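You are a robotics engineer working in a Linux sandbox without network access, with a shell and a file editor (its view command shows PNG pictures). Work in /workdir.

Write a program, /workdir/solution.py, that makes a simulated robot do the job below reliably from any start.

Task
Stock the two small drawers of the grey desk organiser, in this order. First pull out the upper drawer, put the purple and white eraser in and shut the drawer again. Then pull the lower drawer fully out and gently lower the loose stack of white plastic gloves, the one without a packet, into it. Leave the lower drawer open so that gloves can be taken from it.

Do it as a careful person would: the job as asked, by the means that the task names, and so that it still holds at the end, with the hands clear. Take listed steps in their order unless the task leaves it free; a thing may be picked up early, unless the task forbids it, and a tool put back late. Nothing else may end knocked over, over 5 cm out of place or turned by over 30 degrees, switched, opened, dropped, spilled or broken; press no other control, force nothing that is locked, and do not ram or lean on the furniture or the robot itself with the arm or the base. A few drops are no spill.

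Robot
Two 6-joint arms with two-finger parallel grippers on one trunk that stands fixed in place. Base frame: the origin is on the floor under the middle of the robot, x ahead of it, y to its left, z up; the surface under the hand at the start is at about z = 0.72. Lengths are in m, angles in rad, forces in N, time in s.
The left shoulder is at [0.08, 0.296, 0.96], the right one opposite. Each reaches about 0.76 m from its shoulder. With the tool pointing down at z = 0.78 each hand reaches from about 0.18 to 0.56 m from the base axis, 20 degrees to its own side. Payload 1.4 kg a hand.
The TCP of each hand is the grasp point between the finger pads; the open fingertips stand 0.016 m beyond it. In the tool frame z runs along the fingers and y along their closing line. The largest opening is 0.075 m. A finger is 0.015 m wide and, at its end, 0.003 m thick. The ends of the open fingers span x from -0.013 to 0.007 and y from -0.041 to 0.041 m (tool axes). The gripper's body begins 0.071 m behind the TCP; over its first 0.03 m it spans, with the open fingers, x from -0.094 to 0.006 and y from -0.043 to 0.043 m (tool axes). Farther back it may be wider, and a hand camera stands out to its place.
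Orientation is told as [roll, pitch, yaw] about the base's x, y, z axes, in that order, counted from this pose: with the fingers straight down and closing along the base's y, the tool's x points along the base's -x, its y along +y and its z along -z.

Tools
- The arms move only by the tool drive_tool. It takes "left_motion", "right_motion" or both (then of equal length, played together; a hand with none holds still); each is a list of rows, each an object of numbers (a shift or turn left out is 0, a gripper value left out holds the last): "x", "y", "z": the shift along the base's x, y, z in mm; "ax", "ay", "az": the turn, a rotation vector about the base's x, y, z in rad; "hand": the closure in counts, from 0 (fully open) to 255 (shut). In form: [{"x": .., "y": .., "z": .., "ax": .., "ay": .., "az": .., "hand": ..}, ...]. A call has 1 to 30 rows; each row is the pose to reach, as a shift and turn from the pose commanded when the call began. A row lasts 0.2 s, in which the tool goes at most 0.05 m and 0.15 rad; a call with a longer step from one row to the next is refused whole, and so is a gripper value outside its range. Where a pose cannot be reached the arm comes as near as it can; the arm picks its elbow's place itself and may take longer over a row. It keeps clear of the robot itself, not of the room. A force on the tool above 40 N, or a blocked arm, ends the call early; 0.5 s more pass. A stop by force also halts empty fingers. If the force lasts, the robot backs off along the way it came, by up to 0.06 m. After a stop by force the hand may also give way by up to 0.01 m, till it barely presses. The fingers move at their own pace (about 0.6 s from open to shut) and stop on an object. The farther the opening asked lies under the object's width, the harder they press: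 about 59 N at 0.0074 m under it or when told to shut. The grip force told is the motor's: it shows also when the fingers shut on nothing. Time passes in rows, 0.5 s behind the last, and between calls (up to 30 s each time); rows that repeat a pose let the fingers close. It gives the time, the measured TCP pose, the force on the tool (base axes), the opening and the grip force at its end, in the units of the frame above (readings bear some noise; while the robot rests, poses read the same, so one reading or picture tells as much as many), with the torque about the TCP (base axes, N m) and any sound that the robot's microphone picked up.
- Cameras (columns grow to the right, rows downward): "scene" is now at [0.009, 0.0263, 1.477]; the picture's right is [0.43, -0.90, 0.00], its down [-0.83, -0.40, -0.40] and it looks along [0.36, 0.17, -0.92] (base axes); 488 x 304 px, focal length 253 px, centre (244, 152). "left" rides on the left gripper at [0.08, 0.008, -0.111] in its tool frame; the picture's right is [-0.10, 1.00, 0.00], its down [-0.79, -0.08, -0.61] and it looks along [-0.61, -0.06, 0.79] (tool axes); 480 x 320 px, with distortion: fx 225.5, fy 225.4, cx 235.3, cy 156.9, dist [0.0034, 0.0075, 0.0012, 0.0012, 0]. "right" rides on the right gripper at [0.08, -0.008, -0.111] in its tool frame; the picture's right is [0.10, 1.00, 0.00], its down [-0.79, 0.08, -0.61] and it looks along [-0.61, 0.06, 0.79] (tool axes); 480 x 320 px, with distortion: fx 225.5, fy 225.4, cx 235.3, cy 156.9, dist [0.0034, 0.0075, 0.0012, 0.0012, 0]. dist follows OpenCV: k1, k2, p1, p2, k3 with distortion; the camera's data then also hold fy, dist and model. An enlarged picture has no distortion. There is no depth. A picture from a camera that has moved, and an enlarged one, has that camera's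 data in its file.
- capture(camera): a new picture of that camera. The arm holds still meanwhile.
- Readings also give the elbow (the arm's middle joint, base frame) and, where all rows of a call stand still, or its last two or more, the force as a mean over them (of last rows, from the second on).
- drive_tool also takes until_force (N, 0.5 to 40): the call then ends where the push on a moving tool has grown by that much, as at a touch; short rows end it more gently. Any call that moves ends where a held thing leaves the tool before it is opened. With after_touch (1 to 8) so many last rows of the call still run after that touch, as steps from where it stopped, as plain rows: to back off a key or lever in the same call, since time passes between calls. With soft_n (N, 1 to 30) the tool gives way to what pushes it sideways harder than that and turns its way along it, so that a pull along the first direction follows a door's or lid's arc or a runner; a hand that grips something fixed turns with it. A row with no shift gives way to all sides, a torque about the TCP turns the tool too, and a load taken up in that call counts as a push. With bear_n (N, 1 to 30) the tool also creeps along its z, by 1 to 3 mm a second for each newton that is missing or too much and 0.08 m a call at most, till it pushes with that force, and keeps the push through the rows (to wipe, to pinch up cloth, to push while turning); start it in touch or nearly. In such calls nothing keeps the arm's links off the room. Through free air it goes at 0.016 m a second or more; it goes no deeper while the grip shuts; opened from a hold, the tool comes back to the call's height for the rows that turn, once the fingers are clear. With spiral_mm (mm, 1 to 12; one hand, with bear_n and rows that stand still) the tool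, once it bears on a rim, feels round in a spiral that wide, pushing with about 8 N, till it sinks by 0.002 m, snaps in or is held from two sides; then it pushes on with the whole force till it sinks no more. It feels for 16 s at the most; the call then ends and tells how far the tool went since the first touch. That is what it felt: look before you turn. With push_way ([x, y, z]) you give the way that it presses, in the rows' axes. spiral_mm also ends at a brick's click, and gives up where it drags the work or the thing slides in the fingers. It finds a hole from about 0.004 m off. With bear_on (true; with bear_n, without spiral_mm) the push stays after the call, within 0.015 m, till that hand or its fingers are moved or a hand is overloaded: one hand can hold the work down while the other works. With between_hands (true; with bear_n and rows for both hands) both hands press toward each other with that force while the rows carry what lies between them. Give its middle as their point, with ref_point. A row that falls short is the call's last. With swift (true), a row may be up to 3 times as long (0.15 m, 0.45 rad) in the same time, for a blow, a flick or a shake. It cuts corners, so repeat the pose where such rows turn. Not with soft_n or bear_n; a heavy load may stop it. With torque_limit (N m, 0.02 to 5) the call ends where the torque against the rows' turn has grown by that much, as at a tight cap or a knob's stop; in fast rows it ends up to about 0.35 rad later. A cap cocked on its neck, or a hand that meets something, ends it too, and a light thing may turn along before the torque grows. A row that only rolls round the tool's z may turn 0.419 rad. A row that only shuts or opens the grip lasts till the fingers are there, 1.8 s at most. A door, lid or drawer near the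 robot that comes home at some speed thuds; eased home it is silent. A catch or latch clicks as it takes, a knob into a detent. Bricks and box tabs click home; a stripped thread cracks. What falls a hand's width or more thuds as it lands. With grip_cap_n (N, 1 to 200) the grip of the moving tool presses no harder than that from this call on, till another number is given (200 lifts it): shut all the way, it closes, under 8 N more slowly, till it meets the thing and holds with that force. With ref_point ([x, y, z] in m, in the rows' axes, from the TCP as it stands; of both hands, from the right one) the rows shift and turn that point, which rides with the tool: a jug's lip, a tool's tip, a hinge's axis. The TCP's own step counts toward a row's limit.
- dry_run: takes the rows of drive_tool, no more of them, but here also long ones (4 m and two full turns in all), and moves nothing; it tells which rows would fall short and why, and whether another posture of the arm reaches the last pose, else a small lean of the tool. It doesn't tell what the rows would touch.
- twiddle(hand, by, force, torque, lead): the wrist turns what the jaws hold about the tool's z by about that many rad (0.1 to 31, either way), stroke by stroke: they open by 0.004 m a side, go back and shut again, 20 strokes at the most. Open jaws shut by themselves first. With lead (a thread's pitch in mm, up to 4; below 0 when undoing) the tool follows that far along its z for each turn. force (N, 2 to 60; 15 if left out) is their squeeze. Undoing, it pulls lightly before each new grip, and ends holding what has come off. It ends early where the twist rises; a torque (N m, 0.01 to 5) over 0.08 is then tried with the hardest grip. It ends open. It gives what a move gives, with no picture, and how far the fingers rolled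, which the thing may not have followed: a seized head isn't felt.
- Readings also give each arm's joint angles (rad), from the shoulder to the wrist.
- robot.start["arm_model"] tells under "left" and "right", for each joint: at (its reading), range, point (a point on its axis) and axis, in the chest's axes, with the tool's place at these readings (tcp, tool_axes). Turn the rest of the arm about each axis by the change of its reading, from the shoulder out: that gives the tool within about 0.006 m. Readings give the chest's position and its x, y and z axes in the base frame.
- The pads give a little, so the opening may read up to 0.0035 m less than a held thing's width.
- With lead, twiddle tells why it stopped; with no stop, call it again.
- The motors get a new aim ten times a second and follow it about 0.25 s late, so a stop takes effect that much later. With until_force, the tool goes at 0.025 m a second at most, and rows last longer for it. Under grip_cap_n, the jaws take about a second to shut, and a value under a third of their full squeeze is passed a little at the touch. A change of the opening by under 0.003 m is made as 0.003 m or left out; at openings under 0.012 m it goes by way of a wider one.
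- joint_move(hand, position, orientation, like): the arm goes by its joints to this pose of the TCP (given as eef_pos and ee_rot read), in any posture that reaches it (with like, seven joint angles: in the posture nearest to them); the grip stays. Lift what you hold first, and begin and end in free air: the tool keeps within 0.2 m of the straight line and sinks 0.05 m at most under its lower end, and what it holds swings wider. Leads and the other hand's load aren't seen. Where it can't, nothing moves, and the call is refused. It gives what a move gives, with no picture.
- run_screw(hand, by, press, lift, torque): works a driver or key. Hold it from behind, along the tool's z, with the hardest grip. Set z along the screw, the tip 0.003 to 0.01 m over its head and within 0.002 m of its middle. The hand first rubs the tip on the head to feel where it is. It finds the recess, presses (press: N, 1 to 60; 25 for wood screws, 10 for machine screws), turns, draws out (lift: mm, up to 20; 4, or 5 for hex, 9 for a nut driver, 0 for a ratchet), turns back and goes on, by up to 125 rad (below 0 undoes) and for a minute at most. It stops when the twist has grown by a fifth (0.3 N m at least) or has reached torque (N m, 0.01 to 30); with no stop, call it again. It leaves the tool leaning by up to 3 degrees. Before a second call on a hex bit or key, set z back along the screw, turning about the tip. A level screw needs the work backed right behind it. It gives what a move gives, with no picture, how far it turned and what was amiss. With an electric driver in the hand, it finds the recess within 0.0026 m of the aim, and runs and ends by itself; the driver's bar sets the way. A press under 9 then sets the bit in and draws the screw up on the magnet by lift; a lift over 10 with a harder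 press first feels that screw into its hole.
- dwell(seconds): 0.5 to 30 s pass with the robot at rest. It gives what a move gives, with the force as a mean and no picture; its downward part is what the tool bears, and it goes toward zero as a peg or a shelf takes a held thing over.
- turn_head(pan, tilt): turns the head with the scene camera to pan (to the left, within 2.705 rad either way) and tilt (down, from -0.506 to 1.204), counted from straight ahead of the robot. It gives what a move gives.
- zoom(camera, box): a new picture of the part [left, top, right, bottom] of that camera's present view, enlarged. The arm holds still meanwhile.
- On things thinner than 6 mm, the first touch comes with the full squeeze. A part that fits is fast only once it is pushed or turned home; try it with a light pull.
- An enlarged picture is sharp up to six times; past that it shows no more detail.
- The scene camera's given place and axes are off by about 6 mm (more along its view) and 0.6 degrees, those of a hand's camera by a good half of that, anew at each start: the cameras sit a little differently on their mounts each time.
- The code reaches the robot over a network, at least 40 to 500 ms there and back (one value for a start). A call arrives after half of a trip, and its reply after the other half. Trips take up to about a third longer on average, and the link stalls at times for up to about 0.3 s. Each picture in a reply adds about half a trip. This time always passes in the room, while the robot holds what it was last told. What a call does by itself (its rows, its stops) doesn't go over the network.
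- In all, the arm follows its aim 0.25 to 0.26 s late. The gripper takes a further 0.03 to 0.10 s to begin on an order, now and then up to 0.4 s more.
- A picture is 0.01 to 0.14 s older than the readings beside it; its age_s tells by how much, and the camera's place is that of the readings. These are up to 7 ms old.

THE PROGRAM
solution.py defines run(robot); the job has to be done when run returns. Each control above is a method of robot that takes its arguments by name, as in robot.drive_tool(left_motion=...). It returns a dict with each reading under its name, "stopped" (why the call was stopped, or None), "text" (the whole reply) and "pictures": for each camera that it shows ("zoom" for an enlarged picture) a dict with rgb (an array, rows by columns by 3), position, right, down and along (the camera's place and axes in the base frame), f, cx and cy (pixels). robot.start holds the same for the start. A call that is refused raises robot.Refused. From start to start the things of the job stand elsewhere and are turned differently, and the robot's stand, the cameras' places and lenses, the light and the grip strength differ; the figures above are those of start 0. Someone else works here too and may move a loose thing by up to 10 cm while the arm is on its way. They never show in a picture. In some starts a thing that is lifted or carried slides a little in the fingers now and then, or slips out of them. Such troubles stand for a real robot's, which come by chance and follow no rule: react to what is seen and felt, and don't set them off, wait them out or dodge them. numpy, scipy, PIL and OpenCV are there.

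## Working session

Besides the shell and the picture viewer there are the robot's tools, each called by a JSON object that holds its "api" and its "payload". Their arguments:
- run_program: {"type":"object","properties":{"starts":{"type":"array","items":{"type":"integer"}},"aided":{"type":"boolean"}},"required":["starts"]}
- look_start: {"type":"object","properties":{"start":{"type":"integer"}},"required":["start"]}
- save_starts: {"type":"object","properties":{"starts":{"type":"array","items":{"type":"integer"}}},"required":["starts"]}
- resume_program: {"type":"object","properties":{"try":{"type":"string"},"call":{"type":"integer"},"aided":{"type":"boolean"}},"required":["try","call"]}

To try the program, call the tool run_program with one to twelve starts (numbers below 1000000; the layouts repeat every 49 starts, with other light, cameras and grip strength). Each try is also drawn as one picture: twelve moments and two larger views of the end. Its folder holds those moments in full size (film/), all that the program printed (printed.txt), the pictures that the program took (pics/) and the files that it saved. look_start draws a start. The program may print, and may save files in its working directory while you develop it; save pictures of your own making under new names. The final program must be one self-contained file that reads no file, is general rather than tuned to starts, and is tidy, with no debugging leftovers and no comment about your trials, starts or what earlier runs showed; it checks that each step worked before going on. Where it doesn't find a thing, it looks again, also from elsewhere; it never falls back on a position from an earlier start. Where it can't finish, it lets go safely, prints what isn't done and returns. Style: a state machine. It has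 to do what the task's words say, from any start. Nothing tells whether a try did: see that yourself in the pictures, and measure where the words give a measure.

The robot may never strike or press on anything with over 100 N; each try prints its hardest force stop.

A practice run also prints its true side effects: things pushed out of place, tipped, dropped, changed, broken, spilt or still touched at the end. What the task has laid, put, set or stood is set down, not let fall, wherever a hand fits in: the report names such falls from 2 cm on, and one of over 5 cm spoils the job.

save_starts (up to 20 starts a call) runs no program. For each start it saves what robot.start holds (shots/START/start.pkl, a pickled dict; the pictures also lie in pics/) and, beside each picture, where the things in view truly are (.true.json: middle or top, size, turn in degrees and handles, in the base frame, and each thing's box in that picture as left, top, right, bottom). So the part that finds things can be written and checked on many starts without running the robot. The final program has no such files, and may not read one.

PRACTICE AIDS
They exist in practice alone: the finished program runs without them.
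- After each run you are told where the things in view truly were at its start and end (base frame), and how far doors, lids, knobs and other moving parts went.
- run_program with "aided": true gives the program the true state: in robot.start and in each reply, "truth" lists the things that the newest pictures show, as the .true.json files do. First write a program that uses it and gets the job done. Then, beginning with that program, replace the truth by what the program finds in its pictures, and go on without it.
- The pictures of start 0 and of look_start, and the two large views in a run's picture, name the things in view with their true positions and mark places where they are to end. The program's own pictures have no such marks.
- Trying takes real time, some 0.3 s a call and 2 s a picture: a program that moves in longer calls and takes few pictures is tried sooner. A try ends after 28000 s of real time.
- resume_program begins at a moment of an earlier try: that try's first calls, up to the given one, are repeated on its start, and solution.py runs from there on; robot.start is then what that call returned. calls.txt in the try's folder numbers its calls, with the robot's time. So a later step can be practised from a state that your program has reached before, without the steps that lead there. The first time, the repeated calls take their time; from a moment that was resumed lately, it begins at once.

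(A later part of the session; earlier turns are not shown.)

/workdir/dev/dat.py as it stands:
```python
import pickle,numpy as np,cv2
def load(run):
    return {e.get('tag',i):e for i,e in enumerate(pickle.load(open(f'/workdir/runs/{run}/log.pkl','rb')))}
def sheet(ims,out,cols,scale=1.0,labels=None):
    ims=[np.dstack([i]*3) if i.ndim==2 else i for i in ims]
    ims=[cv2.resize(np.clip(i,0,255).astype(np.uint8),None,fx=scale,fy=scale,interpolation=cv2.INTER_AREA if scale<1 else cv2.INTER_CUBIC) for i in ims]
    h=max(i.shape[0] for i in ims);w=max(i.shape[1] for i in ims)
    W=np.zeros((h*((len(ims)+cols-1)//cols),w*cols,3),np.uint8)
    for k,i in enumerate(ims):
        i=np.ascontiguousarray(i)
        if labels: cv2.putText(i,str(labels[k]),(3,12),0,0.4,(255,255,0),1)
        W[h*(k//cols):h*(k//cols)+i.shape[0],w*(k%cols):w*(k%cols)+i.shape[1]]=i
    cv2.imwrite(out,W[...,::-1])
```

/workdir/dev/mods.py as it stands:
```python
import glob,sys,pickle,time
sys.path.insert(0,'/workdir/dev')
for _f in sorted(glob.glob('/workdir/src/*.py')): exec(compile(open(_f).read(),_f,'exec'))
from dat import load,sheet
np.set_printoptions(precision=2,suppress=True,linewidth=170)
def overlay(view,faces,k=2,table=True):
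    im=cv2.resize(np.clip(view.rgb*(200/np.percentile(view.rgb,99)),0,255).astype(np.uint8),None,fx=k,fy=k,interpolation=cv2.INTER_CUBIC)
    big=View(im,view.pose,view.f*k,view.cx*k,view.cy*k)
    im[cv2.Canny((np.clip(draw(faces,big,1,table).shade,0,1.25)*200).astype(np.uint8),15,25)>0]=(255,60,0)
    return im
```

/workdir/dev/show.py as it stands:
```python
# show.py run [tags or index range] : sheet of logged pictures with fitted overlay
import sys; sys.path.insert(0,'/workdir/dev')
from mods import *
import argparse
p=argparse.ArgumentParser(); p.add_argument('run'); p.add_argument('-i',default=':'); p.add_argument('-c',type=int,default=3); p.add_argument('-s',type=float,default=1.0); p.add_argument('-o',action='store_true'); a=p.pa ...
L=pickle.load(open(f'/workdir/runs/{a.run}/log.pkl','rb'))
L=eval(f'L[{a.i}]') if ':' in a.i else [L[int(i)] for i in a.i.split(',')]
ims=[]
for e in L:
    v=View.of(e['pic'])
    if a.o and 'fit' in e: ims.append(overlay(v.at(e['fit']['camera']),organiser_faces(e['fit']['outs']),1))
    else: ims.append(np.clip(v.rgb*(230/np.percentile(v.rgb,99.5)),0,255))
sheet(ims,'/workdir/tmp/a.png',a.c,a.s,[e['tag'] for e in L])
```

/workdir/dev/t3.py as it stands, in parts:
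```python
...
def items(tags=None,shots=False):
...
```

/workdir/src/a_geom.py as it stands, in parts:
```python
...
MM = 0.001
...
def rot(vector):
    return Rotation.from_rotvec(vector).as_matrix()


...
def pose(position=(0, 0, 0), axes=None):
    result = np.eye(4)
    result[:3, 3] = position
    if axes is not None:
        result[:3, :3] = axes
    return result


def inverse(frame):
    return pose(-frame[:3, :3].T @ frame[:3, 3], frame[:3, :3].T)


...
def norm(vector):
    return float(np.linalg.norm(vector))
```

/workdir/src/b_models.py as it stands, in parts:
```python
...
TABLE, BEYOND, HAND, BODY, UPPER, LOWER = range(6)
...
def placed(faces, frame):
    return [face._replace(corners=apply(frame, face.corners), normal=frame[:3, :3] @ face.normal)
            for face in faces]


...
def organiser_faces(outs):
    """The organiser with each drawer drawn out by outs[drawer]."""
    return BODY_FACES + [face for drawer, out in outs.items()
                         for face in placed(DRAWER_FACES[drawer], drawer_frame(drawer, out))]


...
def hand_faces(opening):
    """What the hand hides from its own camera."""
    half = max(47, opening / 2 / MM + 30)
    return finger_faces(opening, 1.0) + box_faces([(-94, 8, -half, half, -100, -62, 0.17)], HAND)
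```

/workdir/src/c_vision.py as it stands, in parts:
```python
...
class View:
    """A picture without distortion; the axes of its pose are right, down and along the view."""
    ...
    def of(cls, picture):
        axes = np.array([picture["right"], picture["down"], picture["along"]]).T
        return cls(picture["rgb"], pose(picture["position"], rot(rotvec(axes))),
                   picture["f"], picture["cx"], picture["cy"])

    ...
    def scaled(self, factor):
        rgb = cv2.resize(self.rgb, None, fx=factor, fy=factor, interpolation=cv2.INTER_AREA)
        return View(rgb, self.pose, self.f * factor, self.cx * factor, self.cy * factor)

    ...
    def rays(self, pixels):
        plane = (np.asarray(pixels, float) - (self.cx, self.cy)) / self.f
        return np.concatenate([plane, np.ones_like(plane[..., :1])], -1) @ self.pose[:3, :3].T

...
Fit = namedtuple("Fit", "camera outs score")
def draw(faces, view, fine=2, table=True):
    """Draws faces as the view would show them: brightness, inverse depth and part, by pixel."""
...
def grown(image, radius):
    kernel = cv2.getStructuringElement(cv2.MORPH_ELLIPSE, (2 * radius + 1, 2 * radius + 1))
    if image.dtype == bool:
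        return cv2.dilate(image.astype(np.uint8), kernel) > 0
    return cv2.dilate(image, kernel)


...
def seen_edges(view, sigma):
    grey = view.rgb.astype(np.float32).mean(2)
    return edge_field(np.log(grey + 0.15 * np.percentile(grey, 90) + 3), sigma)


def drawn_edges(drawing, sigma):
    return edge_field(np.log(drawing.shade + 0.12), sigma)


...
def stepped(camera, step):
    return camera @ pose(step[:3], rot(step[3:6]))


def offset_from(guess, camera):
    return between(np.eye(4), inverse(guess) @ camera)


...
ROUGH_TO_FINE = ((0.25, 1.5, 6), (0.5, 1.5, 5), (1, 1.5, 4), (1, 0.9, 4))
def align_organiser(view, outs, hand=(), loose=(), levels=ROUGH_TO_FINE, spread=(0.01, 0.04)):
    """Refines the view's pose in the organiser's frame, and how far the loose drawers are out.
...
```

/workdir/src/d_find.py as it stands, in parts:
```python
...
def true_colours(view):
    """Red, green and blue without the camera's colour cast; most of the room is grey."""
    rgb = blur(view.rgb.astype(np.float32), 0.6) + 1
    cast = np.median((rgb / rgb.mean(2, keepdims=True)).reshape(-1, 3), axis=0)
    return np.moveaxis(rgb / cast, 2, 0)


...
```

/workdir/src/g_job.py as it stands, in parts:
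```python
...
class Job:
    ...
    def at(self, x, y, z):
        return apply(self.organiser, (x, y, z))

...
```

View /workdir/tmp/a.png

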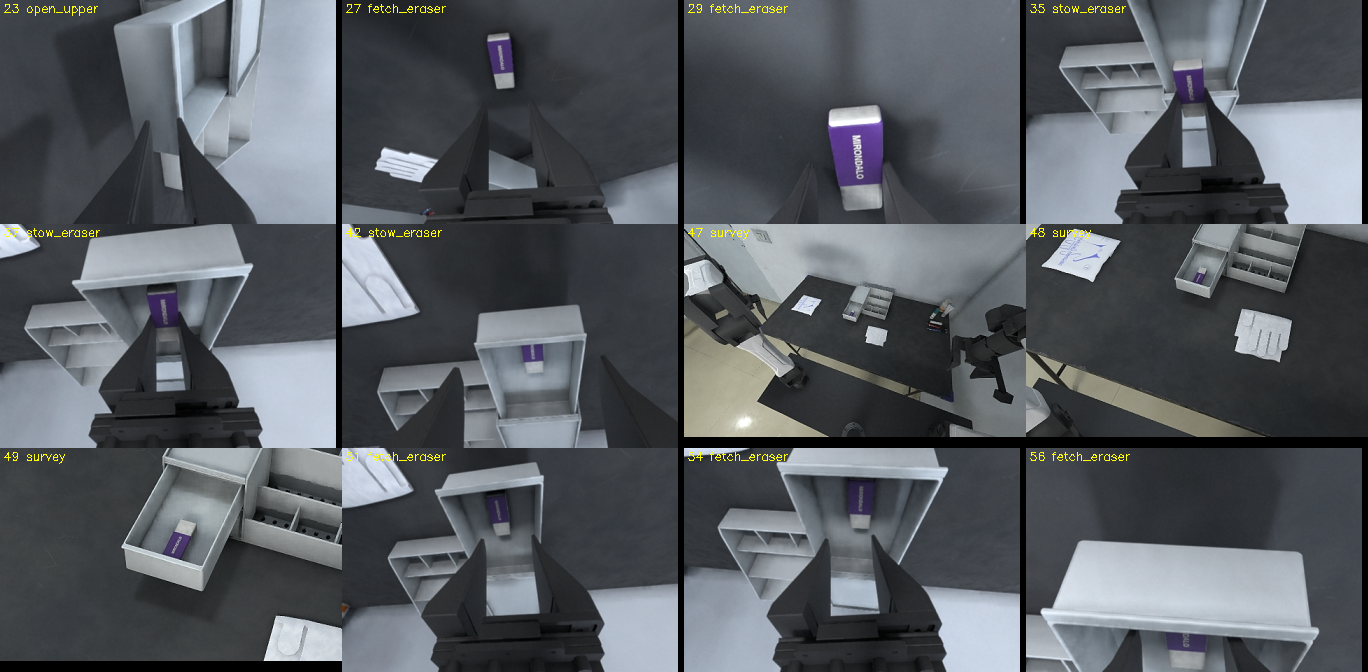

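```bash
cd /workdir && cat > dev/c3.py <<'E'
from mods import *
ims=[];tags=[]
for run,idx in (('014_start11',[2,10,11,12]),('014_start28',[2,4,5,6]),('014_start0',[2]),('014_start9',[2])):
    L=pickle.load(open(f'/workdir/runs/{run}/log.pkl','rb'))
    print([ (i,e['tag']) for i,e in enumerate(L[:16])])
    for i in idx:
        e=L[i]; v=View.of(e['pic'])
        r,g,b=true_colours(v); m=(b-g>0.28*(g+20))&(r-g>0.12*(g+20))
        if m.sum()<20: continue
        c=np.median(np.argwhere(m),0).astype(int); h=max(40,int(np.sqrt(m.sum())*1.5))
        crop=cv2.getRectSubPix(v.rgb,(2*h,2*h),(float(c[1]),float(c[0])))
        ims.append(cv2.resize(np.clip(crop*1.2,0,255).astype(np.uint8),(340,340),interpolation=cv2.INTER_CUBIC)); tags.append(run[4:]+' '+e['tag'])
sheet(ims,'/workdir/tmp/a.png',4,1,tags)
E
python3 dev/c3.py; grep -h '"eraser"' -A12 shots/11/pics/000_scene.true.json | tr -d ' \n' | cut -c1-400; sed -n 1,40p runs/014_start28/trace.txt | cut -c1-170
```

```text
[(0, '4 survey'), (1, '5 survey'), (2, '6 survey'), (3, '8 survey'), (4, '10 open_upper'), (5, '12 open_upper'), (6, '16 open_upper'), (7, '18 open_upper'), (8, '20 open_upper'), (9, '23 open_upper'), (10, '27 fetch_eraser'), (11, '29 fetch_eraser'), (12, '35 stow_eraser'), (13, '37 stow_eraser'), (14, '42 stow_eraser'), (15, '47 survey')]
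[(0, '4 survey'), (1, '5 survey'), (2, '6 survey'), (3, '8 survey'), (4, '11 fetch_eraser'), (5, '13 fetch_eraser'), (6, '25 survey'), (7, '26 survey'), (8, '27 survey'), (9, '30 open_upper'), (10, '32 open_upper'), (11, '36 open_upper'), (12, '38 open_upper'), (13, '40 open_upper'), (14, '43 open_upper'), (15, '47 fetch_eraser')]
[(0, '4 survey'), (1, '5 survey'), (2, '6 survey'), (3, '8 survey'), (4, '10 open_upper'), (5, '12 open_upper'), (6, '16 open_upper'), (7, '18 open_upper'), (8, '20 open_upper'), (9, '23 open_upper'), (10, '26 fetch_eraser'), (11, '31 shut_upper')]
[(0, '4 survey'), (1, '5 survey'), (2, '6 survey'), (3, '8 survey'), (4, '10 fetch_eraser'), (5, '12 fetch_eraser'), (6, '19 survey'), (7, '20 survey'), (8, '21 survey'), (9, '26 survey'), (10, '27 survey'), (11, '28 survey'), (12, '33 survey'), (13, '34 survey'), (14, '35 survey'), (15, '40 survey')]
{"time_s":0.0,"things":[{"name":"upperorganiserdrawer","centre":[0.745,0.238,0.789],"handles":[[0.654,0.238,0.82]],"moves":"slides","axis":[-1.0,0.0,0.0],"now":0.0,"shut_open":[0.0,0.145],"box":[186,114,208,121]},{"name":"eraser","centre":[0.478,0.378,0.726],"size":[0.062,0.022,0.012],"yaw":-42.0,"tilt":0,"foot_top_z":[0.72,0.732],"box":[159,150,173,161]},{"name":"lowerorganiserdrawer","centre":[0
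== prepare call 0 t 0.0
== survey call 1 t 3.5
5 erasers [(array([-181. ,  -22.2,    0. ]), 69, 22, 'lift 1.1 mis 1.7')]
6 erasers [(array([-181.2,  -22.2,    0. ]), 71, 22, 'lift 2.3 mis 2.1')]
6 gloves (array([-154.2, -202.8,    4. ]), 4, 'a 180 cut 0.00')
8 fit 0.63 corr [-18.7 -10.5  10.2] [-4.6 -3.2  2.9] tip [-167.    -7.9  225.1] outs [0. 0.] w 74.9 0.0 0.0
== choose call 8 t 16.5
== fetch_eraser call 8 t 16.5
11 erasers [(array([-185.5,  -31. ,    0. ]), 71, 22, 'lift -3.5 mis 0.7')]
13 erasers [(array([-180.6,  -21.6,    0. ]), 71, 22, 'lift -7.2 mis 0.6')]
15 touch_down [-183.1  -22.7    9.3] -> [-182.7  -22.7    8.7] w 43.9 F [-2.0, 1.5, 5.7]
16 grip [-182.7  -22.7    8.7] -> [-184.8  -22.2    8.5] w 21.3 F [-1.2, 1.3, 4.1]
== move_eraser call 17 t 37.4
20 touch_down [-199.3  170.5   23.1] -> [-199.   170.5    5.7] w 21.3 F [1.3, -1.5, 2.9]
21 release [-199.   170.5    5.7] -> [-199.3  171.2    5.5] w 34.3 F [-0.2, -0.5, 2.2]
== survey call 22 t 53.2
26 erasers [(array([-199. ,  172.4,    0. ]), 179, 22, 'lift 1.3 mis 2.3')]
27 erasers [(array([-198.8,  172.7,    0. ]), -179, 22, 'lift 3.4 mis 3.4')]
27 gloves (array([-154.4, -202.6,    4. ]), 4, 'a 180 cut 0.00')
== choose call 27 t 58.7
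== open_upper call 27 t 58.7
30 fit 0.71 corr [-5.9 -6.8 -7.9] [-0.5 -0.2 -0.7] tip [-54.   -5.7  93.8] outs [0. 0.] w 14.6 0.0 0.0
32 fit 0.68 corr [-2.3 -0.7  2. ] [-0.1 -0.1  0. ] tip [-28.2  -2.6 103.7] outs [0. 0.] w 14.6 0.0 0.0
35 grip [-4.1 -1.7 95.9] -> [ -0.1  -1.9 100.5] w 3.1 F [-2.2, 0.6, 1.4]
36 fit 0.69 corr [-4.2  1.6 -0.1] [ 0.  -0.   0.5] tip [ -4.   -0.7 100.5] outs [0. 0.] w 3.1 -0.0 0.0
38 fit 0.69 corr [ 7.  -2.7 -1.4] [ 0.3 -0.1  0.1] tip [-64.8  -1.6 100.4] outs [60.6  0. ] w 3.1 0.0604 0.0
40 fit 0.55 corr [-7.6 -1.9 -1.6] [ 0.3 -0.8 -0.3] tip [-146.3   -1.8  100.2] outs [141.3   0. ] w 3.1 0.1298 0.0
41 release [-146.3   -1.8  100.2] -> [-148.9   -4.    98.2] w 15.1 F [1.9, -1.7, -1.5]
43 fit 0.63 corr [-3.9 -6.3 -1.1] [ 0.1 -0.1  1.9] tip [-184.7   -9.6   99.9] outs [144.9   0. ] w 15.1 0.1298 0.0
== choose call 43 t 94.2
== fetch_eraser call 43 t 94.2
47 erasers [(array([-193.7,  159.9,    0. ]), 180, 22, 'lift 41.7 mis 2.2')]
49 erasers [(array([-182.9,  164.1,    0. ]), -178, 22, 'lift -5.5 mis 3.6')]
== choose call 50 t 111.4
== fetch_eraser call 50 t 111.4
52 erasers [(array([-198.6,  172. ,    0. ]), 180, 22, 'lift -8.8 mis 1.0')]
54 erasers [(array([-182.9,  162.5,    0. ]), -179, 22, 'lift -3.4 mis 1.1')]
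56 touch_down [-183.1  164.3   12.2] -> [-183.1  164.3   12.2] w 43.9 F [-6.4, 0.0, 5.4]
57 grip [-183.1  164.3   12.2] -> [-176.   166.    11.6] w 21.6 F [-1.6, -0.1, 4.6]
== stow_eraser call 58 t 124.8
```

View /workdir/tmp/a.png

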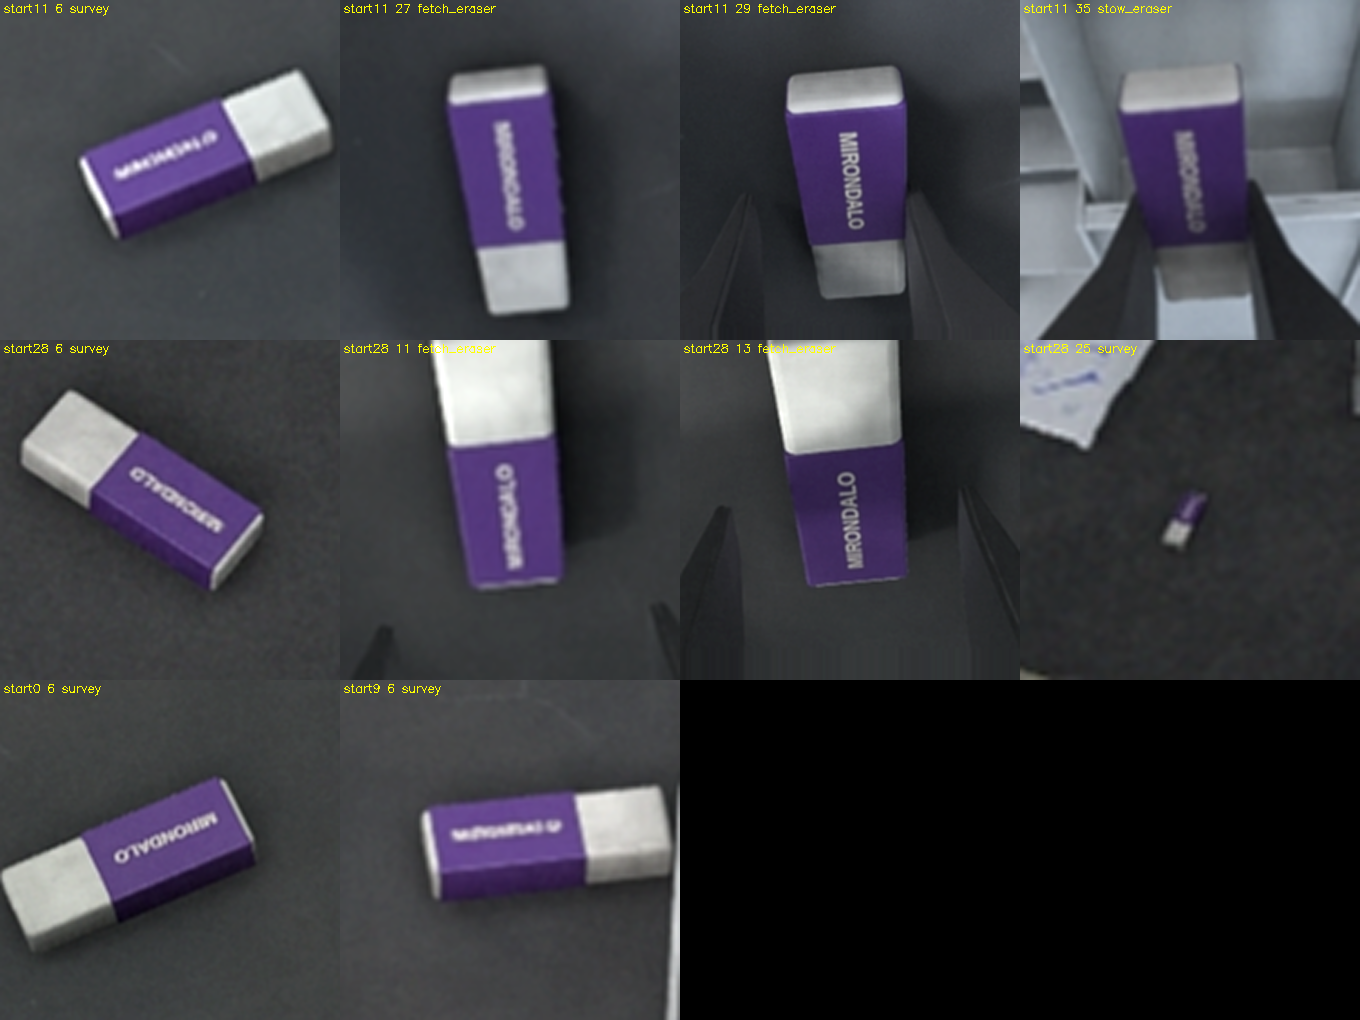

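```bash
cd /workdir && python3 dev/show.py 014_start28 -i 12,13,14 -c 3 -s 0.95 -o; sed -n 41,75p runs/014_start28/trace.txt | cut -c1-170
```

```text
60 fit 0.49 corr [-14.8  17.6 -12. ] [-4.6 -0.6 -1.4] tip [-93.   14.2 141.2] outs [144.9   0. ] w 21.6 0.1298 0.0
62 fit 0.44 corr [-2.   0.2 -4.8] [-0.1  0.5 -0.2] tip [-84.   -0.8  88.1] outs [144.9   0. ] w 21.6 0.131 0.0
64 release [-73.6  -2.7  75.7] -> [-73.5  -2.8  72.2] w 34.6 F [-6.0, 2.2, 1.7]
67 fit 0.59 corr [10.  -4.3 14.5] [ 0.1  0.5 -0.2] tip [-190.9   -4.9  188.3] outs [128.9   0. ] w 74.6 0.1302 0.0
67 erasers [(array([-76.4,  -5.2,  58.7]), 179, 22, 'lift 5.9 mis 1.2')]
== choose call 67 t 144.3
== shut_upper call 67 t 144.3
69 fit 0.63 corr [  0.9  -9.3 -14. ] [-0.2 -0.3  0.3] tip [-180.5   -8.2   69.9] outs [128.9   0. ] w 0.0 0.1302 0.0
71 fit 0.58 corr [-3.4  0.2  1.9] [ 0.1  0.  -0.7] tip [-161.7    2.4   80.2] outs [131.   0.] w 0.0 0.1302 0.0
75 fit 0.69 corr [-2.   9.6  4.4] [-0.2  0.1  0.1] tip [-24.    9.1  82.1] outs [19.6  0. ] w 0.0 0.0199 0.0
78 fit 0.69 corr [-0.4  1.6 -0.2] [0.1 0.1 0.2] tip [-30.1   0.4  80.9] outs [0.1 0. ] w 0.0 -0.0 0.0
== choose call 78 t 171.4
== open_lower call 78 t 171.4
81 fit 0.72 corr [ 0.3 -1.5 -3.5] [-0.1 -0.3 -0.4] tip [-50.   -1.6  53.2] outs [0.1 0. ] w 15.1 -0.0 0.0
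83 fit 0.62 corr [-2.2 -0.8  1.4] [-0.  -0.3  0.3] tip [-27.5  -1.5  52.4] outs [0.1 0. ] w 15.1 -0.0 0.0
86 grip [-3.7 -0.3 45.4] -> [-0.7 -0.6 48.3] w 3.9 F [-2.6, 0.3, 2.2]
87 fit 0.62 corr [-2.4  2.1  1.1] [0.1 0.4 0.2] tip [-2.8  1.1 49.6] outs [0.1 0. ] w 3.9 0.0002 -0.0
89 fit 0.51 corr [-12.8  -2.   -0.7] [-0.1 -1.9  1.8] tip [-82.6   1.3  52.3] outs [ 0.1 74.1] w 3.6 0.0002 0.0616
91 fit 0.49 corr [-4.9 -4.6 -7.9] [ 0.2  0.4 -1.7] tip [-161.1    0.5   50.4] outs [  0.1 145.7] w 3.6 0.0002 0.1324
92 release [-161.1    0.5   50.4] -> [-165.3   -1.5   45.8] w 14.8 F [0.7, 0.3, 0.5]
94 fit 0.55 corr [-5.5 -7.1  5.4] [0.3 3.1 2.9] tip [-203.9  -10.4   52.9] outs [  0.1 149.4] w 14.6 0.0 0.145
== choose call 94 t 200.8
== fetch_gloves call 94 t 200.8
98 fit 0.28 corr [10.3 24.4  2.2] [ 1.4 -1.6  0.4] tip [-51.7  24.6 150.8] outs [  0.1 149.4] w 74.9 0.0 0.145
!! Trouble("the organiser isn't seen as expected")
== recover call 98 t 213.3
100 release [-61.6   0.1 148.8] -> [-61.5   0.1 148.9] w 74.9 F [-11.2, 1.6, -2.9]
== survey call 101 t 219.7
105 gloves (array([-154.7, -192.4,    4. ]), 4, 'a 180 cut 0.00')
== choose call 105 t 225.9
== fetch_gloves call 105 t 225.9
107 fit 0.32 corr [19.8 19.3 15.6] [-1.4 -4.4  0.5] tip [-44.   21.4 163.9] outs [  0.1 149.4] w 74.9 0.0 0.145
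!! Trouble("the organiser isn't seen as expected")
== recover call 107 t 232.8
109 release [-66.    3.1 145.9] -> [-66.2   3.1 145.8] w 74.9 F [3.9, -1.6, 2.1]
```

View /workdir/tmp/a.png

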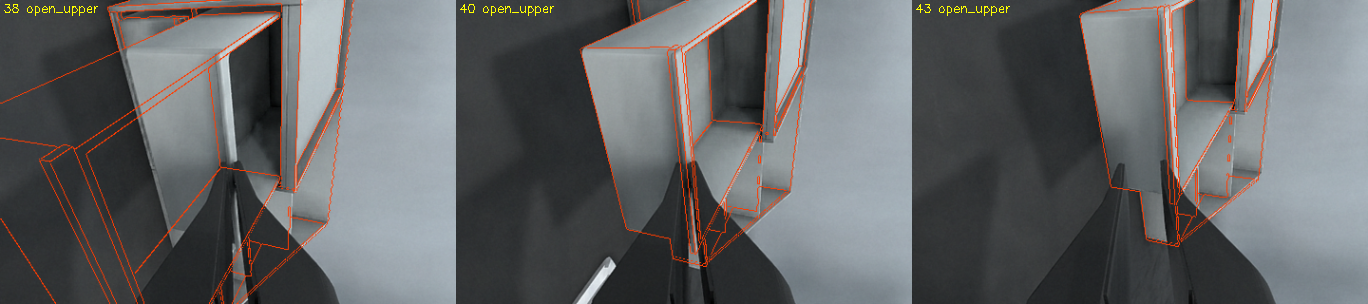

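```bash
cd /workdir && python3 - <<'E'
import pickle
L=pickle.load(open('runs/014_start28/log.pkl','rb'))
print([(i,e['tag']) for i,e in enumerate(L) if i>24])
E
python3 dev/show.py 014_start28 -i 27,28,29,30,31,32 -c 3 -s 0.95 -o
```

```text
[(25, '78 shut_upper'), (26, '81 open_lower'), (27, '83 open_lower'), (28, '87 open_lower'), (29, '89 open_lower'), (30, '91 open_lower'), (31, '94 open_lower'), (32, '98 fetch_gloves'), (33, '104 survey'), (34, '105 survey'), (35, '107 fetch_gloves'), (36, '113 survey'), (37, '114 survey'), (38, '116 fetch_gloves'), (39, '122 survey'), (40, '123 survey'), (41, '125 fetch_gloves'), (42, '131 survey'), (43, '132 survey'), (44, '134 fetch_gloves'), (45, '140 survey'), (46, '141 survey'), (47, '143 fetch_gloves'), (48, '149 survey'), (49, '150 survey'), (50, '152 fetch_gloves'), (51, '158 survey'), (52, '159 survey'), (53, '161 fetch_gloves'), (54, '163 fetch_gloves'), (55, '165 fetch_gloves'), (56, '167 fetch_gloves'), (57, '169 fetch_gloves'), (58, '179 survey'), (59, '180 survey'), (60, '182 fetch_gloves'), (61, '184 fetch_gloves'), (62, '186 fetch_gloves'), (63, '188 fetch_gloves'), (64, '190 fetch_gloves'), (65, '199 survey'), (66, '200 survey'), (67, '202 fetch_gloves'), (68, '208 survey'), (69, '209 survey'), (70, '211 fetch_gloves'), (71, '213 fetch_gloves'), (72, '215 fetch_gloves'), (73, '217 fetch_gloves')]
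```

View /workdir/tmp/a.png

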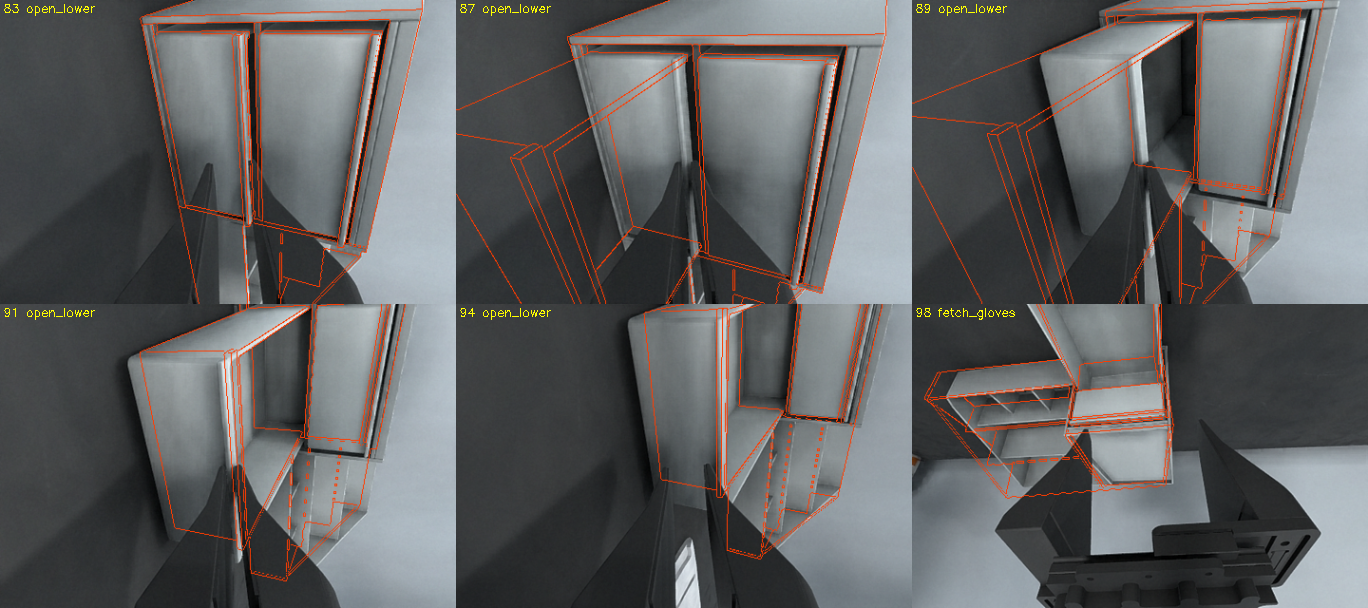

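```bash
cd /workdir && cat > dev/b1.py <<'E'
# collect hand pictures with a reference fit
from mods import *
cv2.setNumThreads(1)
for run in sorted(glob.glob('/workdir/runs/01[234]*')):
    L=pickle.load(open(run+'/log.pkl','rb'))
    print(run[-12:],len(L),sum('fit' in e for e in L),[k for k in next((e for e in L if 'fit' in e),{})], type(next((e for e in L if 'fit' in e),{}).get('fit')))
L=pickle.load(open('/workdir/runs/013_start0/log.pkl','rb'))
print([e['tag'] for e in L]); print([t for t in L[3]['truth'] or [] if 'drawer' in t['name']])
L=pickle.load(open('/workdir/runs/014_start28/log.pkl','rb'))
e=L[29]; v=View.of(e['pic']).at(e['guess']); hand=placed(hand_faces(e['opening']),inverse(e['eye']))
for lv in (ROUGH_TO_FINE,ROUGH_TO_FINE[1:],ROUGH_TO_FINE[2:]):
    t=time.time(); f=align_organiser(v,{UPPER:0,LOWER:.07},hand,[LOWER],lv); print(f.score,f.outs,time.time()-t)
import cProfile,pstats
cProfile.run('align_organiser(v,{UPPER:0,LOWER:.07},hand,[LOWER])','/tmp/p'); pstats.Stats('/tmp/p').sort_stats('tottime').print_stats(8)
E
python3 dev/b1.py 2>&1 | cut -c1-260
```

```text
s/012_start0 7 1 ['tag', 'pic', 'camera', 'state', 'truth', 'fit', 'eye', 'guess'] <class 'dict'>
s/012_start1 7 1 ['tag', 'pic', 'camera', 'state', 'truth', 'fit', 'eye', 'guess'] <class 'dict'>
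s/012_start2 7 1 ['tag', 'pic', 'camera', 'state', 'truth', 'fit', 'eye', 'guess'] <class 'dict'>
s/012_start4 1 1 ['tag', 'pic', 'camera', 'state', 'truth', 'fit', 'eye', 'guess'] <class 'dict'>
s/013_start0 17 10 ['tag', 'pic', 'camera', 'state', 'truth', 'fit', 'eye', 'guess'] <class 'dict'>
s/013_start1 17 10 ['tag', 'pic', 'camera', 'state', 'truth', 'fit', 'eye', 'guess'] <class 'dict'>
/013_start14 17 10 ['tag', 'pic', 'camera', 'state', 'truth', 'fit', 'eye', 'guess'] <class 'dict'>
/013_start15 17 10 ['tag', 'pic', 'camera', 'state', 'truth', 'fit', 'eye', 'guess'] <class 'dict'>
s/013_start2 17 10 ['tag', 'pic', 'camera', 'state', 'truth', 'fit', 'eye', 'guess'] <class 'dict'>
/013_start28 8 8 ['tag', 'pic', 'camera', 'state', 'truth', 'fit', 'eye', 'guess'] <class 'dict'>
s/013_start3 17 10 ['tag', 'pic', 'camera', 'state', 'truth', 'fit', 'eye', 'guess'] <class 'dict'>
/013_start33 17 10 ['tag', 'pic', 'camera', 'state', 'truth', 'fit', 'eye', 'guess'] <class 'dict'>
s/014_start0 12 8 ['tag', 'pic', 'camera', 'state', 'truth', 'fit', 'eye', 'guess', 'outs0', 'loose', 'opening'] <class 'dict'>
/014_start11 179 20 ['tag', 'pic', 'camera', 'state', 'truth', 'fit', 'eye', 'guess', 'outs0', 'loose', 'opening'] <class 'dict'>
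/014_start28 74 40 ['tag', 'pic', 'camera', 'state', 'truth', 'fit', 'eye', 'guess', 'outs0', 'loose', 'opening'] <class 'dict'>
s/014_start9 39 1 ['tag', 'pic', 'camera', 'state', 'truth', 'fit', 'eye', 'guess', 'outs0', 'loose', 'opening'] <class 'dict'>
['4', '7', '9', '12', '14', '16', '18', '23', '25', '28', '31', '33', '35', '37', '39', '42', '44']
[{'name': 'upper organiser drawer', 'centre': [0.646, 0.188, 0.789], 'handles': [[0.555, 0.188, 0.82]], 'moves': 'slides', 'axis': [-1.0, 0.0, 0.0], 'now': -0.0, 'shut_open': [0.0, 0.145]}, {'name': 'lower organiser drawer', 'centre': [0.646, 0.188, 0.739], 'h
0.5131042298490722 {4: 0, 5: 0.07417783023065368} 0.5043907165527344
0.4385016044527456 {4: 0, 5: 0.07332114310050185} 0.4746365547180176
0.48706266847271956 {4: 0, 5: 0.07564571512635611} 0.3917086124420166
Sun Dec 27 02:05:51 2026    /tmp/p

         203111 function calls in 0.594 seconds

   Ordered by: internal time
   List reduced from 187 to 8 due to restriction <8>

   ncalls  tottime  percall  cumtime  percall filename:lineno(function)
       17    0.144    0.008    0.266    0.016 /workdir/src/c_vision.py:56(draw)
     7761    0.098    0.000    0.098    0.000 {method 'reduce' of 'numpy.ufunc' objects}
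      110    0.083    0.001    0.083    0.001 {GaussianBlur}
       17    0.040    0.002    0.253    0.015 /workdir/src/c_vision.py:128(__init__)
     1539    0.020    0.000    0.021    0.000 /workdir/src/c_vision.py:63(ramp)
```

```bash
cd /workdir && cat > dev/b2.py <<'E'
from mods import *
L=pickle.load(open('/workdir/runs/014_start28/log.pkl','rb'))
ims=[];tags=[]
for i,true in ((29,.0616),(30,.1324)):
    e=L[i]; v=View.of(e['pic']).at(e['guess']); hand=placed(hand_faces(e['opening']),inverse(e['eye']))
    o=.07 if i==29 else .145
    ims.append(overlay(v,organiser_faces({UPPER:0,LOWER:o}),1)); tags.append('guess')
    f=align_organiser(v,{UPPER:0,LOWER:o},hand,[LOWER]); ims.append(overlay(v.at(f.camera),organiser_faces(f.outs),1)); tags.append('%.2f %.1f'%(f.score,f.outs[LOWER]*1e3))
    rng=np.random.default_rng(0); best=None
    for k in range(12):
        c=stepped(e['guess'],np.r_[rng.normal(0,.006,3),rng.normal(0,.02,3)])
        f=align_organiser(v.at(c),{UPPER:0,LOWER:true},hand,[],ROUGH_TO_FINE[1:])
        if best is None or f.score>best.score: best=f
    f=best; ims.append(overlay(v.at(f.camera),organiser_faces(f.outs),1)); tags.append('%.2f %.1f'%(f.score,f.outs[LOWER]*1e3)); print(offset_from(e['guess'],f.camera)*[1e3,1e3,1e3,57,57,57])
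sheet(ims,'/workdir/tmp/a.png',3,0.95,tags)
E
python3 dev/b2.py
```

```text
[-0.41  1.02  6.81  0.76 -0.04 -0.26]
[  1.75 -10.84  18.09  -1.46  -0.83   0.61]
```

View /workdir/tmp/a.png

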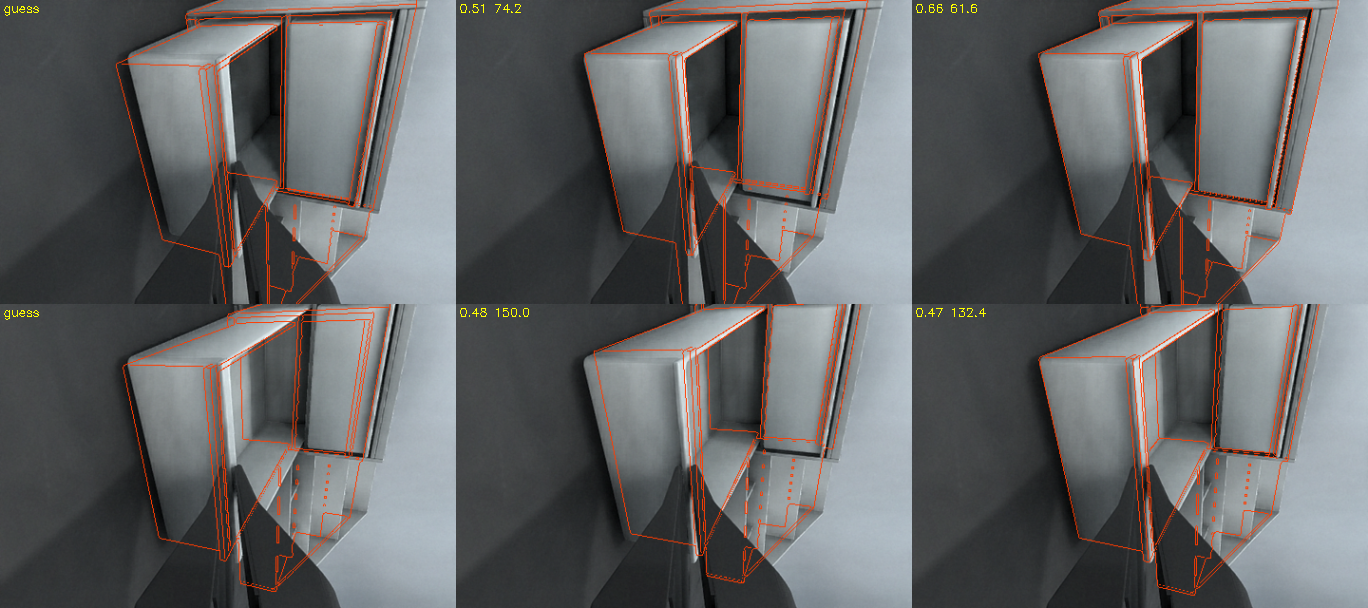

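```bash
cd /workdir && cat > dev/bench.py <<'E'
from mods import *
cv2.setNumThreads(1)
def cases():
    out=[]
    for run in sorted(glob.glob('/workdir/runs/01[34]*')):
        L=pickle.load(open(run+'/log.pkl','rb')); n=0
        for i,e in enumerate(L):
            if 'fit' not in e or not e['truth']: continue
            T={t['name'][:5]:t['now'] for t in e['truth'] if 'drawer' in t['name']}
            if len(T)<2: continue
            if run.endswith('014_start11') and i>45 or run.endswith('014_start28') and i>58: continue
            if '/013' in run and run[-2:] not in ('t0','14','33'): continue
            op=e.get('opening',e['state']['left_width'])
            out.append(dict(name=run[-11:]+' %d %s'%(i,e['tag']),view=View.of(e['pic']),guess=e['guess'],cam=e['fit']['camera'],score=e['fit']['score'],outs={UPPER:T['upper'],LOWER:T['lower']},hand=placed(hand_faces(op),inverse(e['eye'])),eye=e['eye']))
    return out
E
cat > dev/srch.py <<'E'
def search_organiser(view, outs, hand=(), loose=(), spread=(0.012, 0.04), levels=((0.25,1.5,15),(0.5,1.5,25)), size=300, count=300, seed=0, pull=0.004, keep=0.2):
    rng=np.random.default_rng(seed)
    spreads=np.array([spread[0]]*3+[spread[1]]*3+[0.012]*len(loose))
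    crowd=rng.normal(size=(size,len(spreads)))*np.linspace(0,1.3,size)[:,None]**0.5
    for factor,sigma,rounds in levels:
        small=view.scaled(factor)
        covered=grown(draw(placed(hand,view.pose),small,1).part==HAND,2)
        seen=(seen_edges(small,sigma)*~covered[...,None]); seen[[0,-1]]=seen[:,[0,-1]]=0
        seen=np.ascontiguousarray(seen).view(np.complex64)[...,0]
        drawing=draw(organiser_faces(outs),small)
        drawn=drawn_edges(drawing,sigma); radius=int(2*sigma+1)
        power=(drawn**2).sum(2)*~grown(drawing.part==BEYOND,radius)*~covered
        picks=rng.choice(power.size,count,p=power.ravel()/power.sum(dtype=float))
        rows,columns=np.unravel_index(picks,power.shape)
        near=grown(drawing.nearness,radius)[rows,columns]
        points=(small.at(np.eye(4)).rays(np.c_[columns,rows]+0.5)/near[:,None]).astype(np.float32)
        way=drawn[rows,columns]; way=(way[:,0]-1j*way[:,1])/np.linalg.norm(way,axis=1)
        owners=np.array([grown(np.where(drawing.part==d,drawing.nearness,0),radius)[rows,columns]>=near for d in loose],np.float32).reshape(-1,count)
        def merit(crowd):
            steps=(crowd*spreads).astype(np.float32)
            local=(points-steps[:,None,:3]-(steps[:,6:]@owners)[...,None]*view.pose[0,:3].astype(np.float32))@rot(steps[:,3:6]).astype(np.float32)
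            s=small.f/np.maximum(local[...,2],MM)
            u=np.clip(local[...,0]*s+small.cx,0,seen.shape[1]-1).astype(np.int32); v=np.clip(local[...,1]*s+small.cy,0,seen.shape[0]-1).astype(np.int32)
            return (seen[v,u]@way).real/count-pull*(crowd**2).sum(1)
        merits=merit(crowd)
        for _ in range(rounds):
            a,b=rng.integers(size,size=(2,size)); top=np.argsort(-merits)[rng.integers(int(size*keep),size=size)]
            F=rng.uniform(0.1,0.7,(size,1))
            trial=crowd[top]+F*(crowd[a]-crowd[b]) if MODE==0 else crowd+rng.uniform(0.3,1,(size,1))*(crowd[top]-crowd)+F*(crowd[a]-crowd[b])
            m=merit(trial); better=m>merits
            crowd[better],merits[better]=trial[better],m[better]
    step=crowd[merits.argmax()]*spreads
    return Fit(stepped(view.pose,step),{**outs,**{d:outs[d]+c for d,c in zip(loose,step[6:])}},merits.max())
MODE=0
E
cat > dev/b3.py <<'E'
from bench import *
exec(open('/workdir/dev/srch.py').read())
C=cases(); print(len(C)); ref={}
for c in C:
    v=c['view']; fits=[align_organiser(v.at(c['cam']),c['outs'],c['hand'],(),ROUGH_TO_FINE[2:])]
    t=time.time()
    for s in range(2):
        f=search_organiser(v.at(c['guess']),c['outs'],c['hand'],seed=s)
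        fits.append(align_organiser(v.at(f.camera),c['outs'],c['hand'],(),ROUGH_TO_FINE[2:]))
    b=max(fits,key=lambda f:f.score); ref[c['name']]=b
    sc=[f.score for f in fits]
    if max(sc)-min(sc)>0.03 or b.score<0.55: print(c['name'],np.array(sc),np.round(offset_from(c['guess'],b.camera)*[1e3,1e3,1e3,57,57,57]),'%.2fs'%((time.time()-t)/2))
pickle.dump({k:tuple(v) for k,v in ref.items()},open('/workdir/tmp/ref.pkl','wb'))
E
python3 dev/b3.py
```

```text
Traceback (most recent call last):
  File "/workdir/dev/b3.py", line 3, in <module>
    C=cases(); print(len(C)); ref={}
  File "/workdir/dev/bench.py", line 9, in cases
    T={t['name'][:5]:t['now'] for t in e['truth'] if 'drawer' in t['name']}
                     ~^^^^^^^
KeyError: 'now'
```

```bash
cd /workdir && sed -i "s/if 'drawer' in t\['name'\]}/if 'drawer' in t['name'] and 'now' in t}/" dev/bench.py && python3 dev/b3.py
```

```text
82
/013_start0 1 7 [0.64 0.64 0.49] [-11.  -2.  -1.  -1.   3.   2.] 0.51s
/013_start0 6 18 [0.36 0.62 0.62] [-1. -0.  5. -0. -0.  0.] 0.44s
/013_start0 11 33 [0.23 0.23 0.19] [ 8.  3.  6.  1. -2. -1.] 0.49s
013_start14 11 35 [0.25 0.25 0.25] [ 5.  7.  8.  2. -1. -1.] 0.44s
013_start33 6 18 [0.36 0.63 0.63] [1. 0. 4. 1. 0. 0.] 0.48s
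013_start33 11 33 [0.24 0.26 0.17] [17. -3. -2. -0. -2. -1.] 0.46s
/014_start0 11 31 shut_upper [0.16 0.57 0.57] [-25. -18. -16.  -1.  -0.  -0.] 0.49s
014_start11 3 8 survey [0.62 0.52 0.62] [ 7. -2. -9. -1. -0.  0.] 0.48s
014_start11 12 35 stow_eraser [0.54 0.54 0.54] [-11. -10.   4.  -1.   0.  -2.] 0.47s
014_start11 13 37 stow_eraser [0.47 0.47 0.47] [-1.  1. -1.  0. -1. -1.] 0.47s
014_start11 21 61 shut_upper [0.29 0.67 0.67] [-20.  29. -90.  -0.  -1.   1.] 0.46s
014_start11 30 88 shut_upper [0.29 0.28 0.18] [-5.  1. -7. -1. -0.  1.] 0.50s
014_start28 3 8 survey [0.63 0.33 0.34] [-15.  -4. -20.  -3.   2.  -5.] 0.49s
014_start28 13 40 open_upper [0.51 0.64 0.64] [ 1. -4.  4. -1. -0.  0.] 0.48s
014_start28 14 43 open_upper [0.48 0.67 0.67] [ 7. -7. 10. -1. -1. -1.] 0.52s
014_start28 19 60 stow_eraser [0.44 0.42 0.42] [ 26. -18.  -7.  -1.  -3.  -4.] 0.52s
014_start28 20 62 stow_eraser [0.51 0.51 0.51] [ 1. -1.  1.  1. -0. -0.] 0.45s
014_start28 22 69 shut_upper [0.62 0.45 0.46] [-13.   6.  12.   0.   0.  -0.] 0.49s
014_start28 26 81 open_lower [0.72 0.6  0.6 ] [-4. -1.  2. -0.  0.  0.] 0.54s
014_start28 27 83 open_lower [0.62 0.62 0.55] [-0.  3. -1.  0.  0.  0.] 0.50s
014_start28 29 89 open_lower [0.45 0.45 0.66] [-0.  1.  7.  1. -0. -0.] 0.48s
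014_start28 30 91 open_lower [0.42 0.65 0.65] [  5. -13.  21.  -2.  -2.   0.] 0.43s
014_start28 31 94 open_lower [0.52 0.45 0.52] [14. 16. -2.  2. -3. -3.] 0.45s
014_start28 32 98 fetch_gloves [0.32 0.39 0.42] [48. -5. 11. -3. -5. -1.] 0.46s
014_start28 35 107 fetch_gloves [0.38 0.42 0.42] [35.  6. 10. -5. -3. -2.] 0.47s
014_start28 38 116 fetch_gloves [0.4  0.43 0.35] [ 26.  -6. -12.  -8.  -0.  -1.] 0.45s
014_start28 41 125 fetch_gloves [0.41 0.43 0.43] [ 27.  -7. -12.  -8.  -0.  -1.] 0.47s
014_start28 44 134 fetch_gloves [0.4  0.43 0.33] [36.  4.  6. -6. -3. -2.] 0.48s
014_start28 47 143 fetch_gloves [0.4  0.44 0.42] [37. -4. -7. -7. -2. -2.] 0.47s
014_start28 50 152 fetch_gloves [0.37 0.41 0.41] [37.  9. 11. -6. -4. -2.] 0.44s
014_start28 53 161 fetch_gloves [0.43 0.43 0.46] [36. -5.  9. -4. -3. -1.] 0.45s
/014_start9 3 8 survey [0.58 0.58 0.49] [  4.  -1. -10.  -2.  -3.   1.] 0.48s
```

```bash
cd /workdir && cat > dev/b4.py <<'E'
from bench import *
exec(open('/workdir/dev/srch.py').read())
C=cases(); ims=[];tags=[]
for c in C:
    if not any(k in c['name'] for k in ('28 32 98','28 19 60','11 30 88','28 31 94')): continue
    v=c['view']; fits=[]
    for s in range(10):
        f=search_organiser(v.at(c['guess']),c['outs'],c['hand'],seed=s,spread=(.025,.06),size=600,pull=0.002)
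        f=search_organiser(v.at(f.camera),c['outs'],c['hand'],seed=s)
        fits.append(align_organiser(v.at(f.camera),c['outs'],c['hand'],(),ROUGH_TO_FINE[2:]))
    b=max(fits,key=lambda f:f.score); print(c['name'],np.array([f.score for f in fits]),np.round(offset_from(c['guess'],b.camera)*[1e3,1e3,1e3,57,57,57]))
    ims.append(overlay(v.at(b.camera),organiser_faces(b.outs),2)); tags.append(c['name'])
sheet(ims,'/workdir/tmp/a.png',2,0.72,tags)
E
python3 dev/b4.py
```

```text
014_start11 30 88 shut_upper [0.64 0.64 0.64 0.64 0.64 0.64 0.64 0.64 0.64 0.64] [ -39.   35. -108.   -0.   -1.    1.]
014_start28 19 60 stow_eraser [0.42 0.42 0.42 0.42 0.42 0.42 0.42 0.42 0.42 0.42] [ 26. -16.  -5.  -0.  -4.  -4.]
014_start28 31 94 open_lower [0.47 0.61 0.61 0.61 0.51 0.41 0.61 0.61 0.61 0.61] [ 11. -12.  22.  -1.  -2.  -1.]
014_start28 32 98 fetch_gloves [0.48 0.48 0.48 0.43 0.33 0.48 0.48 0.48 0.48 0.48] [ 52. -11.  11.  -4.  -6.  -1.]
```

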